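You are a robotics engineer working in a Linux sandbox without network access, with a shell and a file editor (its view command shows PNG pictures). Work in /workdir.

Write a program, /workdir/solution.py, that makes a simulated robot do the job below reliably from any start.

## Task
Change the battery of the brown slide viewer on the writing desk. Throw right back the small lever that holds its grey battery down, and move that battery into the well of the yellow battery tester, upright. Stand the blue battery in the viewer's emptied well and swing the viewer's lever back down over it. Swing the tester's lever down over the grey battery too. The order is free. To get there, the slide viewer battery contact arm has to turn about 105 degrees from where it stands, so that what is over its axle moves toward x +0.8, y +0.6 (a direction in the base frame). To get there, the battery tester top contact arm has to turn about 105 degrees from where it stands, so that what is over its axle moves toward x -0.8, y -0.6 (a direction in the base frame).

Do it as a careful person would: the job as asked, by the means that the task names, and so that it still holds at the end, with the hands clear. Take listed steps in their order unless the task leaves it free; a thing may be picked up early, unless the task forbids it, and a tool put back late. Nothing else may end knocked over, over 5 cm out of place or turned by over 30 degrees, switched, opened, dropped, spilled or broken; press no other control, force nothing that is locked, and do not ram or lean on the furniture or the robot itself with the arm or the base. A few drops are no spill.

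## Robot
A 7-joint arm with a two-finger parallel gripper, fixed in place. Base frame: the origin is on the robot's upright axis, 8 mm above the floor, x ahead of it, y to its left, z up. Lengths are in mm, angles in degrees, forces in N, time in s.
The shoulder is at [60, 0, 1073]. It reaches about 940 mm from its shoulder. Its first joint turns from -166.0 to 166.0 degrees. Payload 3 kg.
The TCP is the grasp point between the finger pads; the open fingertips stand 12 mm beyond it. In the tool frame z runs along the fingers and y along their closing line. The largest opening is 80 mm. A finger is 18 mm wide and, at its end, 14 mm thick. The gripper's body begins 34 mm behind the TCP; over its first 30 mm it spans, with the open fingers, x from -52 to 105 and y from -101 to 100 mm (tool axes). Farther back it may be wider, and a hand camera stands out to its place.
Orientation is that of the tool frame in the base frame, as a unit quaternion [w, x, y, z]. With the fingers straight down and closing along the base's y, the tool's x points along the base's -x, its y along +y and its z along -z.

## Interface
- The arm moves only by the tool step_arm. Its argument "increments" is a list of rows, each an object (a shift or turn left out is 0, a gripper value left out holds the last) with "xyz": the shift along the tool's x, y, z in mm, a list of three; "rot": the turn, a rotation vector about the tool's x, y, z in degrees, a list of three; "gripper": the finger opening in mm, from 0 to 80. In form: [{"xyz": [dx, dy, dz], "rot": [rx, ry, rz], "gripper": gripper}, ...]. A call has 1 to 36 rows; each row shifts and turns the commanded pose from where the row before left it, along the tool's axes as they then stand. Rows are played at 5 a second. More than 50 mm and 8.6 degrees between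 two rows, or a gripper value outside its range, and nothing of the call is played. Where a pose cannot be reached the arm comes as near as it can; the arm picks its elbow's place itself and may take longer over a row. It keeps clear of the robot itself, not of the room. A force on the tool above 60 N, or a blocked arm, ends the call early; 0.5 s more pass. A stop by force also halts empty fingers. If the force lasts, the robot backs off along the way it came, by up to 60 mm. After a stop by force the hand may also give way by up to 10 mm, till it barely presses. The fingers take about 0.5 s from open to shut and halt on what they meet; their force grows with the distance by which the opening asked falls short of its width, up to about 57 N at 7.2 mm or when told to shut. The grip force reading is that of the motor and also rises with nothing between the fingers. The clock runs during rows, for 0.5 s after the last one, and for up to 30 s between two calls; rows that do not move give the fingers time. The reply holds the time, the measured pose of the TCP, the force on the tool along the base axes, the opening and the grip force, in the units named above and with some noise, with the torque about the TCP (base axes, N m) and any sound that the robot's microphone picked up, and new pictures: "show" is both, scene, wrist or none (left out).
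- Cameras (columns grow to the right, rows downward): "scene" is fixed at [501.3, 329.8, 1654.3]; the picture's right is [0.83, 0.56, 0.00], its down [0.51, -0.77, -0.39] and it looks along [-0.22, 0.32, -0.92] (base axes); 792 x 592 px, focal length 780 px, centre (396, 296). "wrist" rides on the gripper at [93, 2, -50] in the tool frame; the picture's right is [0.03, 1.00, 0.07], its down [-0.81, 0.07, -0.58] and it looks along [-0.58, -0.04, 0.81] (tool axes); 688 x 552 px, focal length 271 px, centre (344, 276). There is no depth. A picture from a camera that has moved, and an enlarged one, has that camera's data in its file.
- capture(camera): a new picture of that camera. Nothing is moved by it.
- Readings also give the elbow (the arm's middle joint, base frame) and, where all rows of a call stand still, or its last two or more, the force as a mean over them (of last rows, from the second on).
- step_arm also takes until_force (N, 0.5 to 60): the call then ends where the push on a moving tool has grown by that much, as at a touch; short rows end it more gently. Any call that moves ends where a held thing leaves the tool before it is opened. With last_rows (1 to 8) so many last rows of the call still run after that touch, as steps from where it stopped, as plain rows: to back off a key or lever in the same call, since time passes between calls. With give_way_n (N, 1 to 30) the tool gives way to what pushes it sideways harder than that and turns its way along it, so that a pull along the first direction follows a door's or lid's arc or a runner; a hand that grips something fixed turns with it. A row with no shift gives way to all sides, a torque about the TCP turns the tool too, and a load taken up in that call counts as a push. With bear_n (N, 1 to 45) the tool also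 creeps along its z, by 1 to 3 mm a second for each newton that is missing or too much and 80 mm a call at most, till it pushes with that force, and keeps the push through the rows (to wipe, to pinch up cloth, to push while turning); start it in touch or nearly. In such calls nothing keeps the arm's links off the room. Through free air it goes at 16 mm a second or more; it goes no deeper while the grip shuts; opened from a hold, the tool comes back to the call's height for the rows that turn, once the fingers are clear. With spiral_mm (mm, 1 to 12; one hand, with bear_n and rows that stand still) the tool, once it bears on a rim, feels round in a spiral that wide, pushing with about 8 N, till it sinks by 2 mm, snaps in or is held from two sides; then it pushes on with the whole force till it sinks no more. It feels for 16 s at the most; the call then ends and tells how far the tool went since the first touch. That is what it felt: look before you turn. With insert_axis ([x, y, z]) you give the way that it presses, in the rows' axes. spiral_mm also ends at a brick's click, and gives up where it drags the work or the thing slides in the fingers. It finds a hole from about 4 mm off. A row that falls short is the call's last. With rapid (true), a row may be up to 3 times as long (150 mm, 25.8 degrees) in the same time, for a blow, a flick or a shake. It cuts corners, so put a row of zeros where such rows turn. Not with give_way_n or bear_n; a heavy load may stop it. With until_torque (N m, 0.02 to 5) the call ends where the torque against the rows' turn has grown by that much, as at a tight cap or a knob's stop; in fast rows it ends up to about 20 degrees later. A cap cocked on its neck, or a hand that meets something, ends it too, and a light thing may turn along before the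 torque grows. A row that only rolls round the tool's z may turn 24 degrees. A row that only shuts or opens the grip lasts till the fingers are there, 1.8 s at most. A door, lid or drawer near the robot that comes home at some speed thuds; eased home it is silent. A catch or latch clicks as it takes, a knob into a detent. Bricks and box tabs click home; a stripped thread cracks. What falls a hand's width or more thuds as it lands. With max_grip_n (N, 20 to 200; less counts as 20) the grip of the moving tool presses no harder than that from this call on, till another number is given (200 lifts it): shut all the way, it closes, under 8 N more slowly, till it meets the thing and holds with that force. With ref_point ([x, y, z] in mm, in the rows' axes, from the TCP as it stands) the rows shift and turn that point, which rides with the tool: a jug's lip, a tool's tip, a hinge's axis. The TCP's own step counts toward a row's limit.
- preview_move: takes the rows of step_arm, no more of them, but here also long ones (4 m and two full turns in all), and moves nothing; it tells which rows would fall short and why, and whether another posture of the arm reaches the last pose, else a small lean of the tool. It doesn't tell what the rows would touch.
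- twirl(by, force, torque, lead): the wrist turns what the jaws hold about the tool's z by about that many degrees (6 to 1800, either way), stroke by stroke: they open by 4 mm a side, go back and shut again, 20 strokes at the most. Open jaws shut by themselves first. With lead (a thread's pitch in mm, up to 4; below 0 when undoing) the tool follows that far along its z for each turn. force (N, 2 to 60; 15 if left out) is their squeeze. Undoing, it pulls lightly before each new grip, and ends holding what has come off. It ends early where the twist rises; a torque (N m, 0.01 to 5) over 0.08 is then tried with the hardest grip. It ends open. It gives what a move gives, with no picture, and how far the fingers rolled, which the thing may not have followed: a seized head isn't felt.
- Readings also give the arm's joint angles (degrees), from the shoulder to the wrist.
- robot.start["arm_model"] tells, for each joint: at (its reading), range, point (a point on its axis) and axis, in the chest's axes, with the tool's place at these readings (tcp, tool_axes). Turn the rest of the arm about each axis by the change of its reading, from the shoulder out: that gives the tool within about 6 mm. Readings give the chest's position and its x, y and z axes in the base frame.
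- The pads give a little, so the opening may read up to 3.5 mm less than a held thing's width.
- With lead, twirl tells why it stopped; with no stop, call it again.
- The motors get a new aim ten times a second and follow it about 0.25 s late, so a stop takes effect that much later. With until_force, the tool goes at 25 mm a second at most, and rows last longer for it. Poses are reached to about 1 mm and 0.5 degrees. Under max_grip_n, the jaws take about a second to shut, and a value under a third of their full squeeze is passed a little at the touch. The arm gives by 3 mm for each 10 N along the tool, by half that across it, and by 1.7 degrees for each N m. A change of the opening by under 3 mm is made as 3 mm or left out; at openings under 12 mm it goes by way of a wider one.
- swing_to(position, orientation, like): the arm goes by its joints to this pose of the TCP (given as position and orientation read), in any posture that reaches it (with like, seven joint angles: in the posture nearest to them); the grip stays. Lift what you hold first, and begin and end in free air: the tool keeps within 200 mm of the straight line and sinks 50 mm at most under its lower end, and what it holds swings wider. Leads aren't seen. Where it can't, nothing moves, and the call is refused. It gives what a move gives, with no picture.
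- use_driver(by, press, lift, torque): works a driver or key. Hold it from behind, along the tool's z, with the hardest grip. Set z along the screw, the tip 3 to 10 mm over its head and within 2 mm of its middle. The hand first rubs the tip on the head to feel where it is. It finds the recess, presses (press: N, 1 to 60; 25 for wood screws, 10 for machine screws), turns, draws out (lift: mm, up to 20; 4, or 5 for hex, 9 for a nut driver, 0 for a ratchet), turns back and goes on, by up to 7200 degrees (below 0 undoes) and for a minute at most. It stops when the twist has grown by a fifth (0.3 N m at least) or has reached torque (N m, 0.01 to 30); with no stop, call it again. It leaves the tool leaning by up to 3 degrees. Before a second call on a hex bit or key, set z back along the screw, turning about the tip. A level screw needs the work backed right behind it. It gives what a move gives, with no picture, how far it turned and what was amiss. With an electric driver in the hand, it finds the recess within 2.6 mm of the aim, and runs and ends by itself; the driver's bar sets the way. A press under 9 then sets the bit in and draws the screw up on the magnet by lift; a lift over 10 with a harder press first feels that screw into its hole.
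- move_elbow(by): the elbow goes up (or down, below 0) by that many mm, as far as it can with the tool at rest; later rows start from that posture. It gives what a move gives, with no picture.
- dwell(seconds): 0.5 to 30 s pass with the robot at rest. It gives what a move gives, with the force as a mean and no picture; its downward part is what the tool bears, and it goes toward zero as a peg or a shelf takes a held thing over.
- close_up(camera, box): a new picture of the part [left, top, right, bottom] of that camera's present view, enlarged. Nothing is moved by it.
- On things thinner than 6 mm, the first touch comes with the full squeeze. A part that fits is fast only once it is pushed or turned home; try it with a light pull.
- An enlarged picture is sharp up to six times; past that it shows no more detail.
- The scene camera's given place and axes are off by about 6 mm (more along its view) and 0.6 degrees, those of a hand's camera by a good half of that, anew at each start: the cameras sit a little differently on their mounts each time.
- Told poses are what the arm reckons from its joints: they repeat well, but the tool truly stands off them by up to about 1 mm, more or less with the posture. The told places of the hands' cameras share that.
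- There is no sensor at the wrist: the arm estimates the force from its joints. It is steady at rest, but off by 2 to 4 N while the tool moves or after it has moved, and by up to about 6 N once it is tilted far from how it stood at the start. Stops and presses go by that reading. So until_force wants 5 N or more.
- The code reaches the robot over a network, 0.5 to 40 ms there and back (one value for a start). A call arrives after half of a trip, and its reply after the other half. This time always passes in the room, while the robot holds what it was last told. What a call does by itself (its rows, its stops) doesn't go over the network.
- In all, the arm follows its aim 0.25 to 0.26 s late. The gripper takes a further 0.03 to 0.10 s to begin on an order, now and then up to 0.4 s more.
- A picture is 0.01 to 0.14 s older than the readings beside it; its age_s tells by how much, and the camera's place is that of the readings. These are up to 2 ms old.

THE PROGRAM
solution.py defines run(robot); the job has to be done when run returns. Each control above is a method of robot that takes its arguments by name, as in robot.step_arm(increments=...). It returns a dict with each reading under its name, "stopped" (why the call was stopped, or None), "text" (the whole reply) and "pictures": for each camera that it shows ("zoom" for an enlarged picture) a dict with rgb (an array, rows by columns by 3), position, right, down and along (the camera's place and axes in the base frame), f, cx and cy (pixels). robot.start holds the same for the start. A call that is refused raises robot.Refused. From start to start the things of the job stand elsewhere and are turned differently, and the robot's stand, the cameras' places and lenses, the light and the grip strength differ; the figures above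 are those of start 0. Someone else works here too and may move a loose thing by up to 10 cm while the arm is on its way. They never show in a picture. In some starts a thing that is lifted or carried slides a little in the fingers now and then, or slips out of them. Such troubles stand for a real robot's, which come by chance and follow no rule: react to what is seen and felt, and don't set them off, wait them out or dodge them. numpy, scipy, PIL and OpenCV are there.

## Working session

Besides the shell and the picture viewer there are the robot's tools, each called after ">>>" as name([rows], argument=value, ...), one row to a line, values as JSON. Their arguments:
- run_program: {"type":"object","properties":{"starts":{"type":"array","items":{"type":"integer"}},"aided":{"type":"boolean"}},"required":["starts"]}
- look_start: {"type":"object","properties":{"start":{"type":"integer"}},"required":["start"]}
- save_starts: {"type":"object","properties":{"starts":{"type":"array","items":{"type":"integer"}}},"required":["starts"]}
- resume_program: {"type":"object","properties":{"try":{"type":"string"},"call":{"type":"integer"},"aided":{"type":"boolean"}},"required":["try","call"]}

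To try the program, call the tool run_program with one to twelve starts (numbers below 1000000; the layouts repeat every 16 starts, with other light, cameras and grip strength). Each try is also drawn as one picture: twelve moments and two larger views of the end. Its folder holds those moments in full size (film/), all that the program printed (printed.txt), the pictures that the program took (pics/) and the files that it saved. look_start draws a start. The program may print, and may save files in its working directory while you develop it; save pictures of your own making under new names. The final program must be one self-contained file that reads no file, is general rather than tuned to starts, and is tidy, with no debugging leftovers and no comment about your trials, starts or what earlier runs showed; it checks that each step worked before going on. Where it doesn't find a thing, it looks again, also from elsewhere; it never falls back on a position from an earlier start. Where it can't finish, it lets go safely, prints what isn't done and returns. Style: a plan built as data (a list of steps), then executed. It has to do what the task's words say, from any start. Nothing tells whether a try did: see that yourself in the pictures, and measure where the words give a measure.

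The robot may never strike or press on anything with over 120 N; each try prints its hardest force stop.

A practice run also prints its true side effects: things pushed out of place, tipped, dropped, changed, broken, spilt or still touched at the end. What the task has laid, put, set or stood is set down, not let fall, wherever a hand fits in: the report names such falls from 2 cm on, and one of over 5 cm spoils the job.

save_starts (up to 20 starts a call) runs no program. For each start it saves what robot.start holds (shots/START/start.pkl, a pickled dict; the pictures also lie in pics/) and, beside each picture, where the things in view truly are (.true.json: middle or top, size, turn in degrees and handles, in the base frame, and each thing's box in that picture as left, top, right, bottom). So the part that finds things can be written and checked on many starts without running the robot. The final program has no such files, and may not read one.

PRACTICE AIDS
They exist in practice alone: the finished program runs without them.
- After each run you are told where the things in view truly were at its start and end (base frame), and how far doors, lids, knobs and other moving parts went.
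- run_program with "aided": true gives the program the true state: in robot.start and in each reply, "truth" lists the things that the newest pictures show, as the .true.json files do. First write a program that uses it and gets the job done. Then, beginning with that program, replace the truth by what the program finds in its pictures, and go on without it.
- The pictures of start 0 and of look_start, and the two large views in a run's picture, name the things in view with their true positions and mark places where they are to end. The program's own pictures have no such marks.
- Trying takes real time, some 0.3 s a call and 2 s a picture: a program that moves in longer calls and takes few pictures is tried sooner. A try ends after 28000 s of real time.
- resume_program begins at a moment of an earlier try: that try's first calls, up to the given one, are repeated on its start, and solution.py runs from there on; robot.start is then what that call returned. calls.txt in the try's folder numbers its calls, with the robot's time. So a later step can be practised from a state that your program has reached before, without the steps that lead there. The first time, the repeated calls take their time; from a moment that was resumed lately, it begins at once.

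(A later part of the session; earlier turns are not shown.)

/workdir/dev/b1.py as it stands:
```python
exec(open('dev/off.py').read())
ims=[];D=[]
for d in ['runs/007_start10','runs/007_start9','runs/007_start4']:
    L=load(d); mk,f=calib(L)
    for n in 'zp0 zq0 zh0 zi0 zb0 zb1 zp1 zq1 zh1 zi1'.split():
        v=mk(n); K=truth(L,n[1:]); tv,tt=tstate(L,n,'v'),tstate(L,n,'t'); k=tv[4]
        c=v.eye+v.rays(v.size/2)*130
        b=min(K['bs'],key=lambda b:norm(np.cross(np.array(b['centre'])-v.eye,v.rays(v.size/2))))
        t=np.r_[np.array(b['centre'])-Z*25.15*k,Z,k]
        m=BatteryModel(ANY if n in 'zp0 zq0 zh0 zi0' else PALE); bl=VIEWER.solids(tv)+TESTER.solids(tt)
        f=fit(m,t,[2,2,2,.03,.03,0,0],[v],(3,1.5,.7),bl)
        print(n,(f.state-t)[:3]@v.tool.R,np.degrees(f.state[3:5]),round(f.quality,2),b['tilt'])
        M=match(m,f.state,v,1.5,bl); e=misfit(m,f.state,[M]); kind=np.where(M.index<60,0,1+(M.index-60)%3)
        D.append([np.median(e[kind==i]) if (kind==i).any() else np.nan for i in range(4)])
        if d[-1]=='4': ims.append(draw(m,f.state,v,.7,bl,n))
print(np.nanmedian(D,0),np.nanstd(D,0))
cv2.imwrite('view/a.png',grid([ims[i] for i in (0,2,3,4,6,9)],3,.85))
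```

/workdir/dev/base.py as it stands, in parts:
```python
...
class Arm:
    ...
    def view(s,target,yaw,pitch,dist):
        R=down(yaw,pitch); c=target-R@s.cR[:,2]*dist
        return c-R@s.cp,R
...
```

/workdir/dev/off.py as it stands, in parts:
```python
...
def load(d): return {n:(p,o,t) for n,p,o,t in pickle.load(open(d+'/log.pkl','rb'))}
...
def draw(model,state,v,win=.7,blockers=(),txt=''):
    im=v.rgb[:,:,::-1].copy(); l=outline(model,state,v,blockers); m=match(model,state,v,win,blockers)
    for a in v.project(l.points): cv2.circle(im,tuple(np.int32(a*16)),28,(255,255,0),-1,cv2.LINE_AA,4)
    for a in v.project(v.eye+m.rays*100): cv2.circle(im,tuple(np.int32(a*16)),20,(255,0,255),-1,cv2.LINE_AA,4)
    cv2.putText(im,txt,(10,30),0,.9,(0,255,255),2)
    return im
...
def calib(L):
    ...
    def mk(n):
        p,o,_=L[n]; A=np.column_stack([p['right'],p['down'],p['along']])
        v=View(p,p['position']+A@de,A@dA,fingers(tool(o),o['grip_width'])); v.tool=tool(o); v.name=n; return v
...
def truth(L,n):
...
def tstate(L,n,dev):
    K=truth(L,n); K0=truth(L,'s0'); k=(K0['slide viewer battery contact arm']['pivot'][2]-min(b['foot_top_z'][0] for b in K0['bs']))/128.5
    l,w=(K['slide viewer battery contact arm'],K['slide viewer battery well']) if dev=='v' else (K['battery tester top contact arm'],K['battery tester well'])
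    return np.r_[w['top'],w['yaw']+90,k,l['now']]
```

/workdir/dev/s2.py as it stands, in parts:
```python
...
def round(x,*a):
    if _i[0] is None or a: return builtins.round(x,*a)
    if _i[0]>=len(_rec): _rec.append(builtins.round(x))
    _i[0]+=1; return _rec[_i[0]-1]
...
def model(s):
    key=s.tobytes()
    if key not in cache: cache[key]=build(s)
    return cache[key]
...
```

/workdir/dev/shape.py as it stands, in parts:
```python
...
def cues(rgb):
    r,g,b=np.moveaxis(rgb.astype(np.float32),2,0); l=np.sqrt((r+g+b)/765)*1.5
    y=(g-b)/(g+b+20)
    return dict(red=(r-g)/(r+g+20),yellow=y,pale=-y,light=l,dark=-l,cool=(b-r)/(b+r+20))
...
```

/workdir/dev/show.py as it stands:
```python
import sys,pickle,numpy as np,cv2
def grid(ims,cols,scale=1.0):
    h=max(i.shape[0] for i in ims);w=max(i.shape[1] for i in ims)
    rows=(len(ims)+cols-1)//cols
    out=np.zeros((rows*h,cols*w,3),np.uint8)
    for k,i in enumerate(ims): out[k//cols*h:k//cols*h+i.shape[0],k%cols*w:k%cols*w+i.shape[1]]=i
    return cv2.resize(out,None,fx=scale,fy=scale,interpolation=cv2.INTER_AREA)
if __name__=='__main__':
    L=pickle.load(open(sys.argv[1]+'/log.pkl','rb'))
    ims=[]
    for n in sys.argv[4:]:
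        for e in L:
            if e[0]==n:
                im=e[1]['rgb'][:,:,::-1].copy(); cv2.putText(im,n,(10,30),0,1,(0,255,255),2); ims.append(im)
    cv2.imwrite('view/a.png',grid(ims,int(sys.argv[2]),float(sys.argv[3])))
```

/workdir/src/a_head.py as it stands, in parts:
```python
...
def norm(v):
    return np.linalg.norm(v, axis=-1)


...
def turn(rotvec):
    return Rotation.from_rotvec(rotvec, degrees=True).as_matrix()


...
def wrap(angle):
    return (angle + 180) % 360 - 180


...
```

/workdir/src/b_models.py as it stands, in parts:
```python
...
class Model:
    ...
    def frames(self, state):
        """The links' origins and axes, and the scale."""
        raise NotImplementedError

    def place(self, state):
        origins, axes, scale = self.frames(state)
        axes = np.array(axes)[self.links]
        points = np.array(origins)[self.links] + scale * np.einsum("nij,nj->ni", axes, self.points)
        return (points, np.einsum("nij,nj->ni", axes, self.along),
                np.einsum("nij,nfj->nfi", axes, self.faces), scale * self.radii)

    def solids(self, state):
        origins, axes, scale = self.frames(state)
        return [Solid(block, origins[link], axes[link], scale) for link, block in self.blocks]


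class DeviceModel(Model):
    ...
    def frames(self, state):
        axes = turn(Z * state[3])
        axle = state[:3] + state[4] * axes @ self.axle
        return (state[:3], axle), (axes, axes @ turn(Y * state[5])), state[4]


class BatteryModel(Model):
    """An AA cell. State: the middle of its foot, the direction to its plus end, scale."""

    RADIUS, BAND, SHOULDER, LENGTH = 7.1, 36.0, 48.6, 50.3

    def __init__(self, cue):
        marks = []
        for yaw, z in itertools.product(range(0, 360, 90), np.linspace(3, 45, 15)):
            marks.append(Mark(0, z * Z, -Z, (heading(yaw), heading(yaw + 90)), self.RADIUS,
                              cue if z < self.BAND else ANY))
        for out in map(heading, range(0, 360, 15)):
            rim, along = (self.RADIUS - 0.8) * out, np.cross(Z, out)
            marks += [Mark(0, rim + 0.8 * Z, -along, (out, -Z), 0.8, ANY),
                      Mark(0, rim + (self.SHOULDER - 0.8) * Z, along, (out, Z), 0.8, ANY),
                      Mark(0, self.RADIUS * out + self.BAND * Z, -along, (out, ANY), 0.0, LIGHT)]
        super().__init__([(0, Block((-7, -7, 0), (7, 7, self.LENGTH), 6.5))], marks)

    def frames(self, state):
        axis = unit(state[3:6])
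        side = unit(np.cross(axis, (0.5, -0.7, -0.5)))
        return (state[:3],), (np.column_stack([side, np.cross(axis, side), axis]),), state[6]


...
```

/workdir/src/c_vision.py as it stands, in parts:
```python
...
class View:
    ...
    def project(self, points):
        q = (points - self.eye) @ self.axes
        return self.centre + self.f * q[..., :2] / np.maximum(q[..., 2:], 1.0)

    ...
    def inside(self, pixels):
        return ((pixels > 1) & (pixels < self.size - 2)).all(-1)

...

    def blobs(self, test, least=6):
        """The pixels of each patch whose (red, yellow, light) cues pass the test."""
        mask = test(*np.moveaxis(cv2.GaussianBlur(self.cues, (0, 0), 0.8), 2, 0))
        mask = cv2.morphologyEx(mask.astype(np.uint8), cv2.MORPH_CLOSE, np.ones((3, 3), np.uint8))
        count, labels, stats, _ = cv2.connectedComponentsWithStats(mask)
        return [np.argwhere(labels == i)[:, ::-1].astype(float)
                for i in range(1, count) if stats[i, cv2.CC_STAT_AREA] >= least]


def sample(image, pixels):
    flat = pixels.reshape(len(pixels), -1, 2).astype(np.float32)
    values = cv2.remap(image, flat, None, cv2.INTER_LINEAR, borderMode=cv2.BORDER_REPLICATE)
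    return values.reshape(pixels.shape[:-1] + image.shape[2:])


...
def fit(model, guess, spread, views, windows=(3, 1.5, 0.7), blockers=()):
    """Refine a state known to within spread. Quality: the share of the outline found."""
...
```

View /workdir/view/a.png

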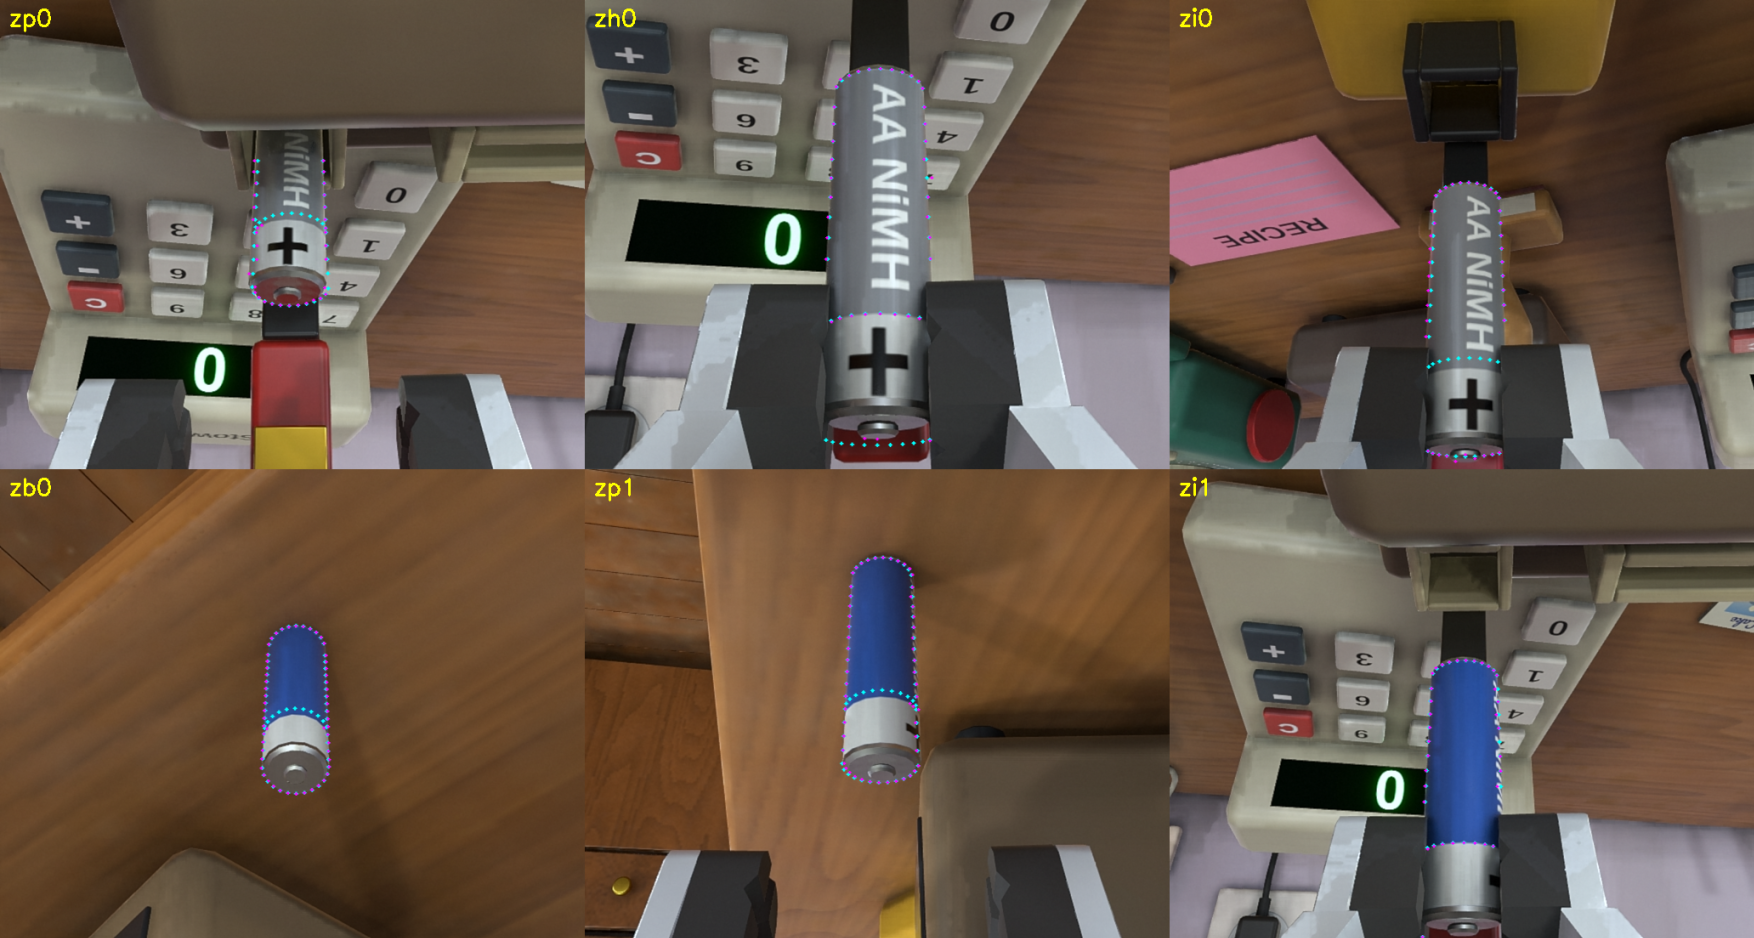

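```bash
cd /workdir && sed -i 's/= 7.1, 36.0, 48.6, 50.3/= 7.1, 37.6, 48.6, 50.3/' src/b_models.py && python dev/b1.py
```

```text
zp0 [0.39 0.25 0.35] [ 0.73 -0.27] 0.82 0
zq0 [ 0.41 -0.17  0.4 ] [0.21 0.28] 0.87 0
zh0 [ 0.34 -0.37  1.18] [ 0.15 -0.07] 0.85 0
zi0 [ 0.05 -0.08  0.58] [-0.39 -0.19] 0.84 0
zb0 [ 0.03 -0.03 -0.35] [-0.89 -0.05] 0.87 0
zb1 [-1.13 -0.35  1.3 ] [-0.29  0.63] 0.87 0
zp1 [-0.71 -0.44  0.91] [-0.34  0.7 ] 0.88 0
zq1 [-0.83 -0.56  0.7 ] [-0.3   0.54] 0.86 0
zh1 [ 0.42 -0.29  0.01] [-0.41  0.08] 0.72 0
zi1 [0. 0. 0.] [0. 0.] 0.0 0
zp0 [0.04 0.26 0.38] [0.66 0.3 ] 0.81 0
zq0 [ 0.13 -0.27  0.55] [0.31 0.52] 0.82 0
zh0 [-0.65 -0.42  0.81] [-0.16  0.43] 0.86 1
zi0 [ 0.82 -0.95  0.26] [-1.49 -0.7 ] 0.8 1
zb0 [-0.92 -0.26 -1.29] [-1.25  0.18] 0.79 0
zb1 [-1.54  0.32 -0.54] [-0.37  1.26] 0.77 0
zp1 [-1.81  0.1   1.35] [-0.26  0.98] 0.74 0
zq1 [-1.91 -0.05  0.73] [-0.4   0.72] 0.83 0
zh1 [-1.08  0.46  0.92] [0.07 0.42] 0.86 0
zi1 [-1.4  -0.76  1.47] [-0.85 -0.11] 0.87 1
zp0 [ 1.03 -0.05  0.87] [ 0.67 -0.24] 0.81 0
zq0 [ 0.93 -0.52  0.89] [0.32 0.18] 0.79 0
zh0 [ 1.17 -1.27  0.49] [0.12 0.45] 0.84 0
zi0 [ 0.28 -0.78  0.63] [0.25 0.05] 0.79 0
zb0 [ 0.1   0.03 -0.2 ] [-0.63 -0.06] 0.83 0
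zb1 [0.28 0.59 0.3 ] [-0.44  0.62] 0.82 0
zp1 [-0.75  0.41  1.28] [-0.42  0.37] 0.89 0
zq1 [-0.75  0.54  1.17] [-0.44  0.45] 0.87 0
zh1 [-1.1 -0.2  1.7] [-1.13  0.88] 0.79 0
zi1 [-0.18 -1.3   1.6 ] [-0.45 -0.24] 0.82 1
[ 0.09 -0.02 -0.07 -0.01] [0.08 0.03 0.12 0.04]
```

```bash
cd /workdir && python - <<'E'
s=open('src/c_vision.py').read()
i=s.index('    def blobs(');j=s.index('def sample(')
s=s[:i]+'''    def cues_at(self, points):
        pixels = self.project(points)
        return sample(self.cues, pixels) * self.inside(pixels)[..., None]


'''+s[j:]
s+='''def is_red(cues):
    return cues[..., 0] > 0.36


def is_blue(cues):
    return (cues[..., 1] < -0.15) & (cues[..., 0] < -0.05)


def spots(views, test):
    """The middles of the places whose colour passes the test in both views."""
    first, second = views
    pixels = np.argwhere(test(cv2.medianBlur(first.cues, 3)))[:, ::-1]
    if len(pixels) == 0:
        return []
    rays = first.rays(pixels[::1 + len(pixels) // 4000])
    points = first.eye + rays[:, None] * np.arange(120, 720, 4)[:, None]
    points = points[test(second.cues_at(points))]
    middles = []
    while len(points):
        middle = points[0]
        for _ in range(5):
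            near = norm(points - middle) < 32
            middle = points[near].mean(0)
        if near.sum() >= 10:
            middles.append(middle)
        points = points[~near]
    return middles


def likeness(model, state, views):
    """How well the colours in the views suit the model at this state."""
    points = model.place(state)[0]
    return sum((view.cues_at(points) * model.cues).sum() for view in views)

'''
open('src/c_vision.py','w').write(s)
E
cat > dev/d1.py <<'E'
exec(open('dev/off.py').read())
import time
ims=[]
for d in ['runs/007_start10','runs/007_start9','runs/007_start4']:
    L=load(d); mk,f=calib(L)
    for pre in ('s','zs'):
        V=[mk(pre+'0'),mk(pre+'1')]
        t0=time.time(); S=spots(V,is_red); print(d,pre,len(S),len(spots(V,is_blue)),time.time()-t0)
        for m,dev,ang in ((VIEWER,'v',2),(TESTER,'t',110)):
            t=tstate(L,'s1',dev); R=[]
            for s in S:
                G=[]
                for yaw in range(0,360,12):
                    st=np.array([0,0,0,yaw,1,ang],float); o,a,_=m.frames(st); st[:3]=s-(o[1]-21*a[1][:,0]); G.append(st)
                G.sort(key=lambda g:-likeness(m,g,V))
                R+=[fit(m,g,[8,8,8,10,.06,4],V,(10,6,3,1.5)) for g in G[:4]]
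            R.sort(key=lambda f:-f.quality)
            ok=lambda f:norm(f.state[:3]-t[:3])<12 and abs(wrap(f.state[3]-t[3]))<8
            print('  ',dev,R[0].state-t,'good',[round(float(f.quality),2) for f in R if ok(f)],'bad',[round(float(f.quality),2) for f in R if not ok(f)][:4],round(time.time()-t0,1))
        if pre=='s':
            for v in V:
                im=v.rgb[:,:,::-1].copy(); im[is_red(v.cues)]=(255,0,255); im[is_blue(v.cues)]=(255,255,0); ims.append(im)
cv2.imwrite('view/a.png',grid(ims[::2]+ims[1::2],3,.85))
E
python dev/d1.py
```

```text
runs/007_start10 s 13 1 0.06833791732788086
   v [-0.06 -0.18 -0.27 -0.17  0.   -0.16] good [0.76] bad [0.37, 0.31, 0.27, 0.27] 1.6
   t [ 0.34  0.92 -1.41  0.76  0.01 -0.29] good [0.77, 0.77, 0.77, 0.77, 0.77, 0.76, 0.72, 0.71, 0.54] bad [0.23, 0.2, 0.18, 0.17] 3.3
runs/007_start10 zs 6 2 0.03482794761657715
   v [ 0.   -0.02 -0.37 -0.28 -0.    0.23] good [0.77] bad [0.38, 0.25, 0.25, 0.24] 0.8
   t [ 74.98 215.4  -26.14 187.65   0.02  -0.4 ] good [] bad [0.16, 0.15, 0.14, 0.13] 1.6
runs/007_start9 s 74 0 0.28970861434936523
   v [ 1.49  0.17 -1.2   0.45 -0.   -0.45] good [0.65, 0.55] bad [0.3, 0.29, 0.29, 0.27] 8.9
   t [ 0.8   0.19  0.7   0.68 -0.    0.33] good [0.71, 0.69, 0.67, 0.33] bad [0.25, 0.2, 0.2, 0.19] 18.3
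runs/007_start9 zs 20 0 0.05806732177734375
   v [ 1.58  0.13 -0.5   0.47  0.   -0.04] good [0.72] bad [0.38, 0.26, 0.24, 0.24] 2.7
   t [ 0.86  0.31 -0.05  0.24 -0.01  0.32] good [0.74, 0.69, 0.54] bad [0.25, 0.22, 0.19, 0.16] 5.5
runs/007_start4 s 35 0 0.11818838119506836
   v [-0.09 -1.59 -0.56 -0.87  0.   -1.56] good [0.73, 0.65] bad [0.36, 0.3, 0.27, 0.26] 4.3
   t [-1.11 -1.34 -1.41  0.25  0.01  0.71] good [0.72, 0.72, 0.72, 0.71] bad [0.22, 0.2, 0.16, 0.16] 8.7
runs/007_start4 zs 5 1 0.03525280952453613
   v [ 0.27 -1.16 -0.62 -0.49  0.01 -1.55] good [0.73, 0.67] bad [0.26, 0.22, 0.2, 0.18] 0.7
   t [-1.11 -1.41 -1.54 -0.12  0.    0.91] good [0.73, 0.72, 0.72, 0.69] bad [0.14, 0.12, 0.11, 0.11] 1.5
```

View /workdir/view/a.png

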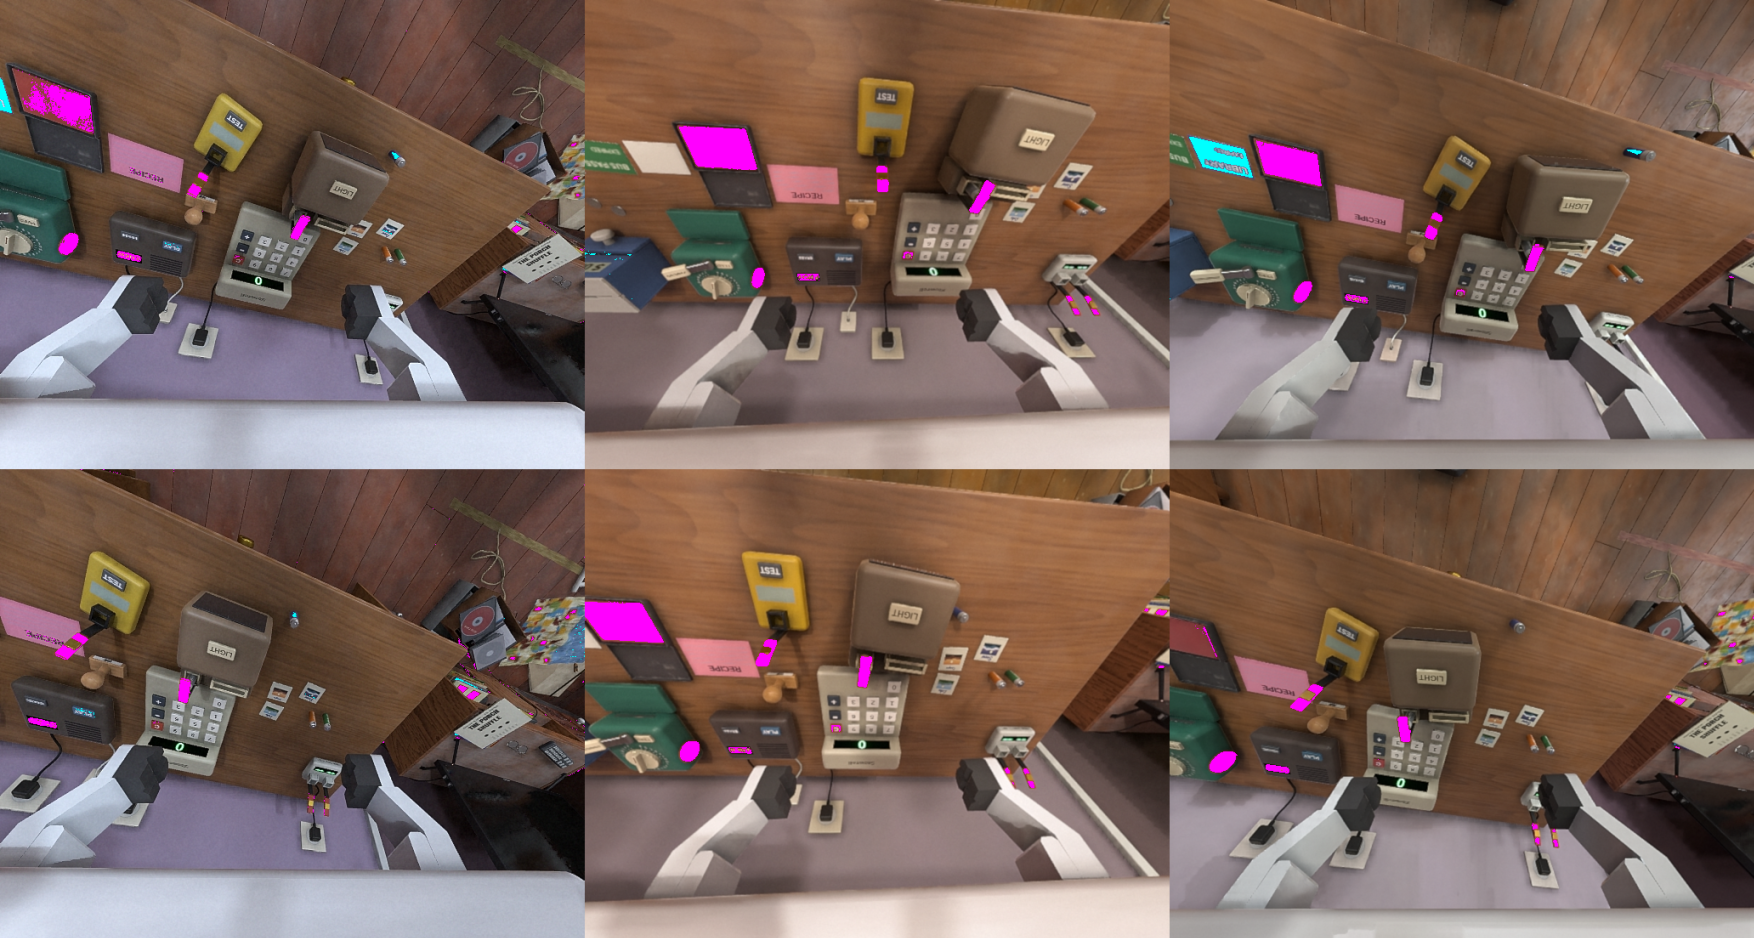

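```bash
cd /workdir && df -h . | tail -1 && python - <<'E'
import pickle
for s in range(16):
    o=pickle.load(open(f'shots/{s}/start.pkl','rb')); print(s,o['chest position'],o['position'],o['orientation'],list(o['pictures']),o['pictures']['wrist']['rgb'].shape)
print(o['arm_model']); print({k:v for k,v in o['pictures']['wrist'].items() if k!='rgb'})
E
cat > dev/d2.py <<'E'
exec(open('dev/off.py').read())
rng=np.random.default_rng(0)
B=BatteryModel(ANY);ims=[]
for d in ['runs/007_start9','runs/007_start4']:
    L=load(d); mk,f=calib(L)
    for n in 'zl26a zl26b zl54a zl54b zl82a zl82b zl113a zl113b zp0 zi1 zi0 p0 i1 i0'.split():
        v=mk(n); dev='t' if n.endswith('i0') else 'v'; m=VIEWER if dev=='v' else TESTER; t=tstate(L,n,dev)
        bl=[s for b in truth(L,n.lstrip('z'))['bs'] for s in B.solids(np.r_[np.array(b['centre'])-Z*25*t[4],Z,t[4]])]
        F=[fit(m,t+rng.normal(size=6)*[1.2,1.2,.5,1,0,2],[2,2,.7,2,0,4],[v],(4,2,1,.6),bl) for i in range(10)]
        E=np.array([np.r_[(f.state-t)[:3]@turn(Z*t[3]),(f.state-t)[[3,5]]] for f in F])
        print(n,np.median(E,0),abs(E-np.median(E,0)).max(0),np.round([min(f.quality for f in F),max(f.quality for f in F)],2))
        if d[-1]=='4' and n in 'zl26a zl54b zl113a zl113b zi1 i1'.split(): ims.append(draw(m,F[0].state,v,.6,bl,n))
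cv2.imwrite('view/a.png',grid(ims,3,.8))
E
python dev/d2.py
```

```text
/dev/vda        252G  2.1G   80G   3% /
0 [0.1, -0.0, 1073.0] [409.2, 251.6, 1072.1] [-0.001, -0.001, 1.0, 0.0] ['scene', 'wrist'] (552, 688, 3)
1 [0.1, 0.1, 1073.0] [374.0, 105.0, 1071.5] [-0.002, -0.004, 1.0, 0.001] ['scene', 'wrist'] (552, 688, 3)
2 [0.0, -0.0, 1073.1] [395.2, 152.8, 1107.7] [0.0, 0.001, 1.0, -0.002] ['scene', 'wrist'] (552, 688, 3)
3 [-0.1, -0.1, 1073.0] [349.7, 336.1, 1086.7] [0.0, 0.0, 1.0, 0.0] ['scene', 'wrist'] (552, 688, 3)
4 [-0.2, 0.1, 1073.0] [380.3, 321.5, 1006.1] [-0.001, 0.002, 1.0, 0.0] ['scene', 'wrist'] (552, 688, 3)
5 [-0.1, 0.1, 1073.0] [426.8, 265.1, 1067.0] [0.001, -0.001, 1.0, -0.001] ['scene', 'wrist'] (552, 688, 3)
6 [0.0, 0.0, 1072.9] [400.4, 274.3, 1196.3] [0.001, 0.0, 1.0, 0.001] ['scene', 'wrist'] (552, 688, 3)
7 [-0.1, 0.1, 1073.1] [22.2, 414.8, 1059.7] [-0.001, -0.001, 1.0, 0.0] ['scene', 'wrist'] (552, 688, 3)
8 [0.1, -0.1, 1073.0] [408.3, 45.1, 1018.8] [0.0, 0.001, 1.0, 0.0] ['scene', 'wrist'] (552, 688, 3)
9 [-0.0, -0.0, 1073.1] [-26.7, 520.1, 1214.7] [0.0, 0.0, 1.0, 0.0] ['scene', 'wrist'] (552, 688, 3)
10 [0.0, 0.1, 1072.9] [360.7, 316.6, 1130.8] [0.0, 0.0, 1.0, 0.0] ['scene', 'wrist'] (552, 688, 3)
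11 [0.2, 0.0, 1072.9] [400.8, 75.3, 1190.7] [-0.001, 0.0, 1.0, -0.001] ['scene', 'wrist'] (552, 688, 3)
12 [0.0, -0.0, 1073.1] [143.5, 402.5, 1105.5] [0.0, 0.0, 1.0, 0.0] ['scene', 'wrist'] (552, 688, 3)
13 [0.1, -0.1, 1073.1] [309.0, 435.1, 1080.0] [0.0, 0.0, 1.0, 0.0] ['scene', 'wrist'] (552, 688, 3)
14 [-0.1, 0.1, 1072.9] [365.0, 148.7, 1155.8] [-0.001, 0.001, 1.0, 0.0] ['scene', 'wrist'] (552, 688, 3)
15 [-0.1, -0.1, 1072.9] [370.5, 199.2, 1098.7] [0.001, 0.0, 1.0, 0.0] ['scene', 'wrist'] (552, 688, 3)
{'at': [61.8, -36.99, -25.42, 146.15, -16.16, 68.85, 47.0], 'range': [[-164.0, 164.0], [-99.0, 99.0], [-164.0, 164.0], [6.0, 174.0], [-164.0, 164.0], [-33.0, 179.0], [-209.0, 119.0]], 'point': [[60.0, 0.0, 0.0], [60.0, 0.0, 0.0], [-29.8, -167.6, 252.4], [29.5, -131.8, 297.2], [310.2, 135.2, 232.7], [310.2, 135.2, 232.7], [370.4, 199.4, 125.7]], 'axis': [[0.0, 0.0, 1.0], [-0.8813, 0.4725, 0.0], [-0.2843, -0.5303, 0.7988], [-0.634, 0.7289, 0.2583], [0.6367, 0.6816, -0.3607], [-0.7311, 0.6823, -0.0013], [0.0011, -0.0008, -1.0]], 'slides': [False, False, False, False, False, False, False], 'tcp': [370.5, 199.4, 25.7], 'tool_axes': [[-1.0, 0.0004, -0.0011], [0.0004, 1.0, -0.0008], [0.0011, -0.0008, -1.0]]}
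{'position': array([ 284.5,  203.5, 1151.3]), 'right': array([-0.0588,  0.9963, -0.0627]), 'down': array([0.7765, 0.0852, 0.6243]), 'along': array([ 0.6274, -0.012 , -0.7787]), 'f': 233.8, 'cx': 344.0, 'cy': 276.0, 'age_s': 0.046}
zl26a [ 0.91 -0.69 -0.5   0.17 -0.37] [3.49 2.   0.5  2.45 8.84] [0.17 0.63]
zl26b [-0.73 -1.01 -0.13 -0.27 -0.36] [0.47 3.54 0.52 1.33 0.61] [0.27 0.74]
zl54a [-0.12 -0.98 -0.6  -0.11  0.42] [1.81 0.88 1.39 1.94 2.84] [0.24 0.61]
zl54b [-0.86 -0.82 -0.59 -0.01  0.54] [1.37 0.07 0.52 0.43 1.81] [0.68 0.72]
zl82a [ 1.28 -0.74 -0.61 -0.23 -0.87] [1.02 0.07 0.4  0.32 1.21] [0.72 0.79]
zl82b [ 0.43 -0.69 -0.26  0.27 -2.4 ] [0.56 1.18 0.5  3.51 0.61] [0.73 0.8 ]
zl113a [ 1.91 -0.38 -0.74 -0.4   0.3 ] [0.86 0.31 0.18 0.98 1.9 ] [0.91 0.94]
zl113b [-0.69 -0.77 -0.69  0.31  1.62] [0.47 0.16 0.4  0.3  1.42] [0.82 0.95]
zp0 [ 0.01 -0.82 -0.7   0.29 -0.87] [1.86 2.64 0.52 0.58 4.54] [0.38 0.82]
zi1 [ 0.23 -0.48 -0.19 -0.43 -0.98] [0.52 0.04 0.44 0.1  4.11] [0.69 0.72]
zi0 [-0.42 -0.16 -0.03  0.12  1.14] [0.5  0.01 0.43 0.18 3.67] [0.59 0.63]
p0 [-0.09 -0.53 -0.23  0.08  1.46] [0.79 0.27 0.81 0.59 4.55] [0.57 0.65]
i1 [-0.16 -0.47  0.2  -0.52  1.01] [0.92 2.63 0.85 0.94 4.64] [0.47 0.75]
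i0 [ 0.52 -0.12 -0.56  0.27  2.39] [0.22 0.09 0.48 0.15 4.75] [0.71 0.77]
zl26a [-0.68 -0.99 -0.26  0.08  0.  ] [2.6  0.38 0.35 0.5  0.75] [0.61 0.78]
zl26b [-1.28  0.03 -0.06  0.02  0.1 ] [2.78 0.1  0.77 0.57 2.93] [0.56 0.89]
zl54a [-0.65 -0.47 -0.28  0.19 -0.08] [0.96 0.11 0.82 0.26 1.24] [0.72 0.79]
zl54b [-1.67 -0.63  0.13 -0.45  0.11] [3.45 0.17 0.76 1.44 3.5 ] [0.6  0.88]
zl82a [ 0.44 -1.31 -0.38  0.03  0.2 ] [0.79 0.04 1.23 0.29 3.34] [0.75 0.92]
zl82b [-1.52 -1.22  0.11  0.04 -0.62] [1.03 0.26 0.86 0.95 0.93] [0.84 0.87]
zl113a [-0.1  -1.27 -0.55 -0.7  -0.42] [0.66 0.51 0.38 1.95 3.28] [0.84 0.96]
zl113b [-1.21 -0.68 -0.06 -0.57 -0.26] [0.95 0.16 0.43 0.4  2.41] [0.9  0.96]
zp0 [-1.2  -1.22 -0.58 -0.33  0.23] [1.03 5.12 0.99 0.94 4.36] [0.28 0.85]
zi1 [-1.26 -0.94 -0.15 -0.13  0.63] [1.   2.33 0.83 0.44 3.48] [0.45 0.66]
zi0 [-1.23 -1.01 -0.41  0.09 -1.25] [0.66 0.04 0.76 0.13 2.48] [0.67 0.72]
p0 [-1.35 -1.37 -0.51 -0.32 -0.48] [1.16 3.13 0.26 2.42 3.23] [0.33 0.85]
i1 [-1.   -0.86 -0.22 -0.02  1.31] [0.78 2.47 0.89 0.93 3.04] [0.47 0.73]
i0 [-1.08 -1.   -0.26  0.01 -0.33] [0.45 0.05 0.78 0.1  3.83] [0.74 0.77]
```

View /workdir/view/a.png

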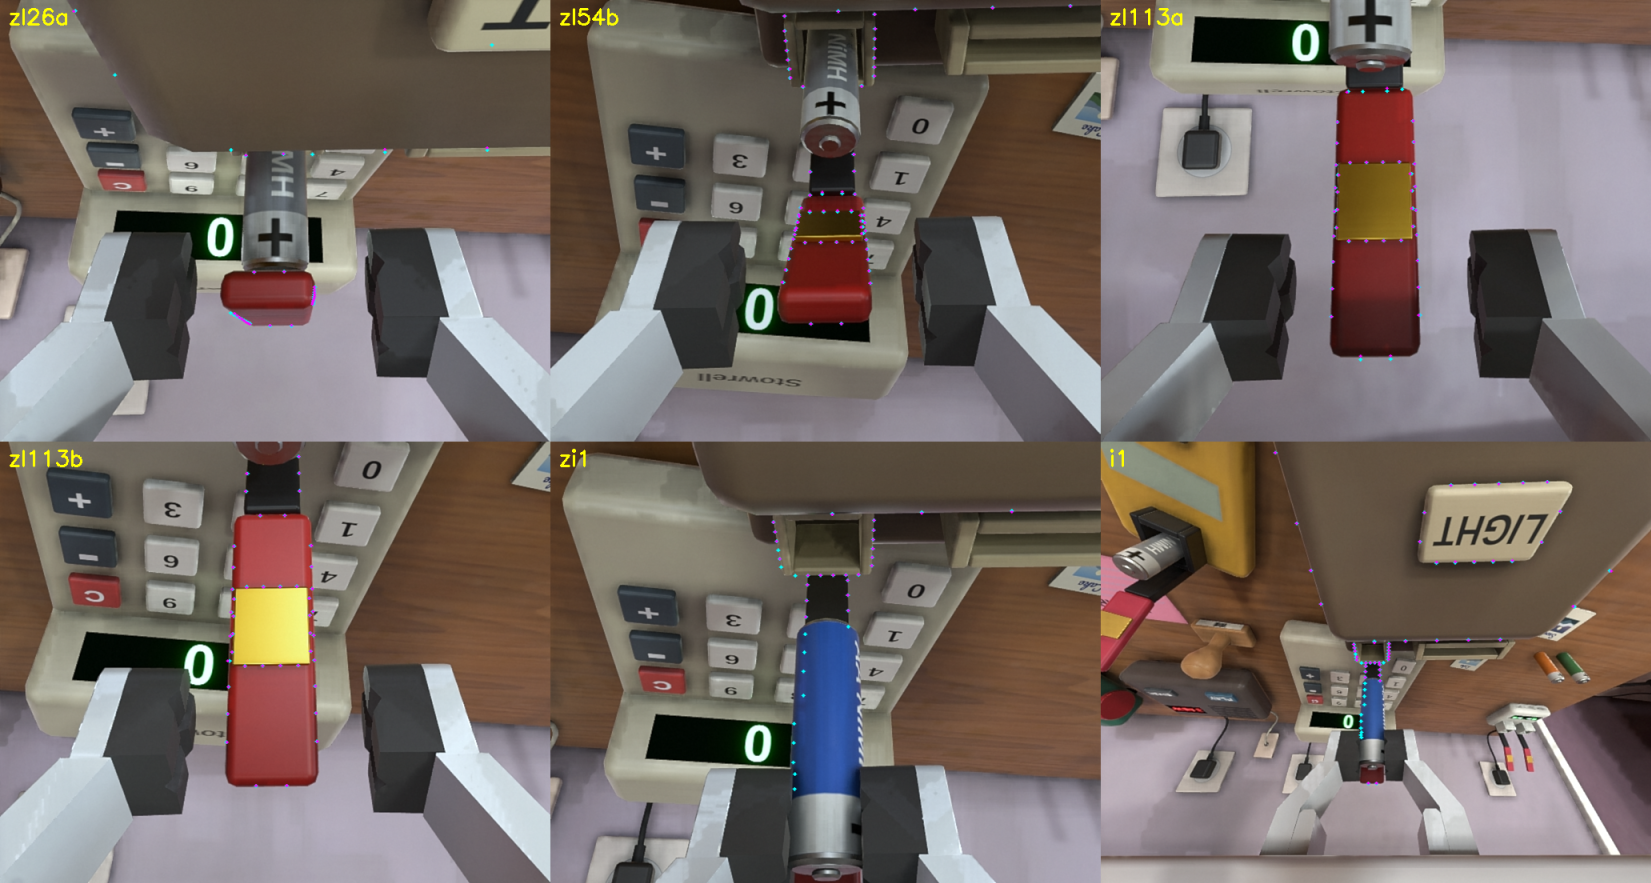

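```bash
cd /workdir && python - <<'E'
import json,numpy as np,collections
D=collections.defaultdict(list)
for s in range(16):
    T=[]
    for c in ('scene','wrist'):
        d=json.load(open(f'shots/{s}/pics/000_{c}.true.json')); T+=d['things'] if isinstance(d,dict) else d
    K={t['name']:t for t in T}; bs=[t for t in T if t['name']=='battery']
    b=min(bs,key=lambda b:b['foot_top_z'][0]); desk=b['foot_top_z'][0]
    for t in T:
        if 'foot_top_z' in t and t['name']!='battery' and abs(t['foot_top_z'][0]-desk)<10:
            D[t['name']].append((t['foot_top_z'][1]-desk,*[np.hypot(*(np.array(t['centre'])-p)[:2]) for p in (b['centre'],K['battery tester well']['top'],K['slide viewer battery well']['top'])],max(t['size'][:2])))
for n,v in D.items():
    v=np.array(v); print(n,len(v),'h',v[:,0].min(),v[:,0].max(),'min dist blue/tester/viewer',v[:,1:4].min(0).round(),'size',v[:,4].max())
E
```

```text
battery tester 14 h 73.0 84.0 min dist blue/tester/viewer [272.  28. 131.] size 115.0
slide viewer 6 h 117.0 118.0 min dist blue/tester/viewer [125. 161.  60.] size 141.0
index card 2 h 2.0 2.0 min dist blue/tester/viewer [442. 150. 270.] size 118.0
rubber stamp 2 h 72.0 72.0 min dist blue/tester/viewer [377. 115. 183.] size 58.0
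ink pad 4 h 13.0 14.0 min dist blue/tester/viewer [521. 245. 372.] size 130.0
```

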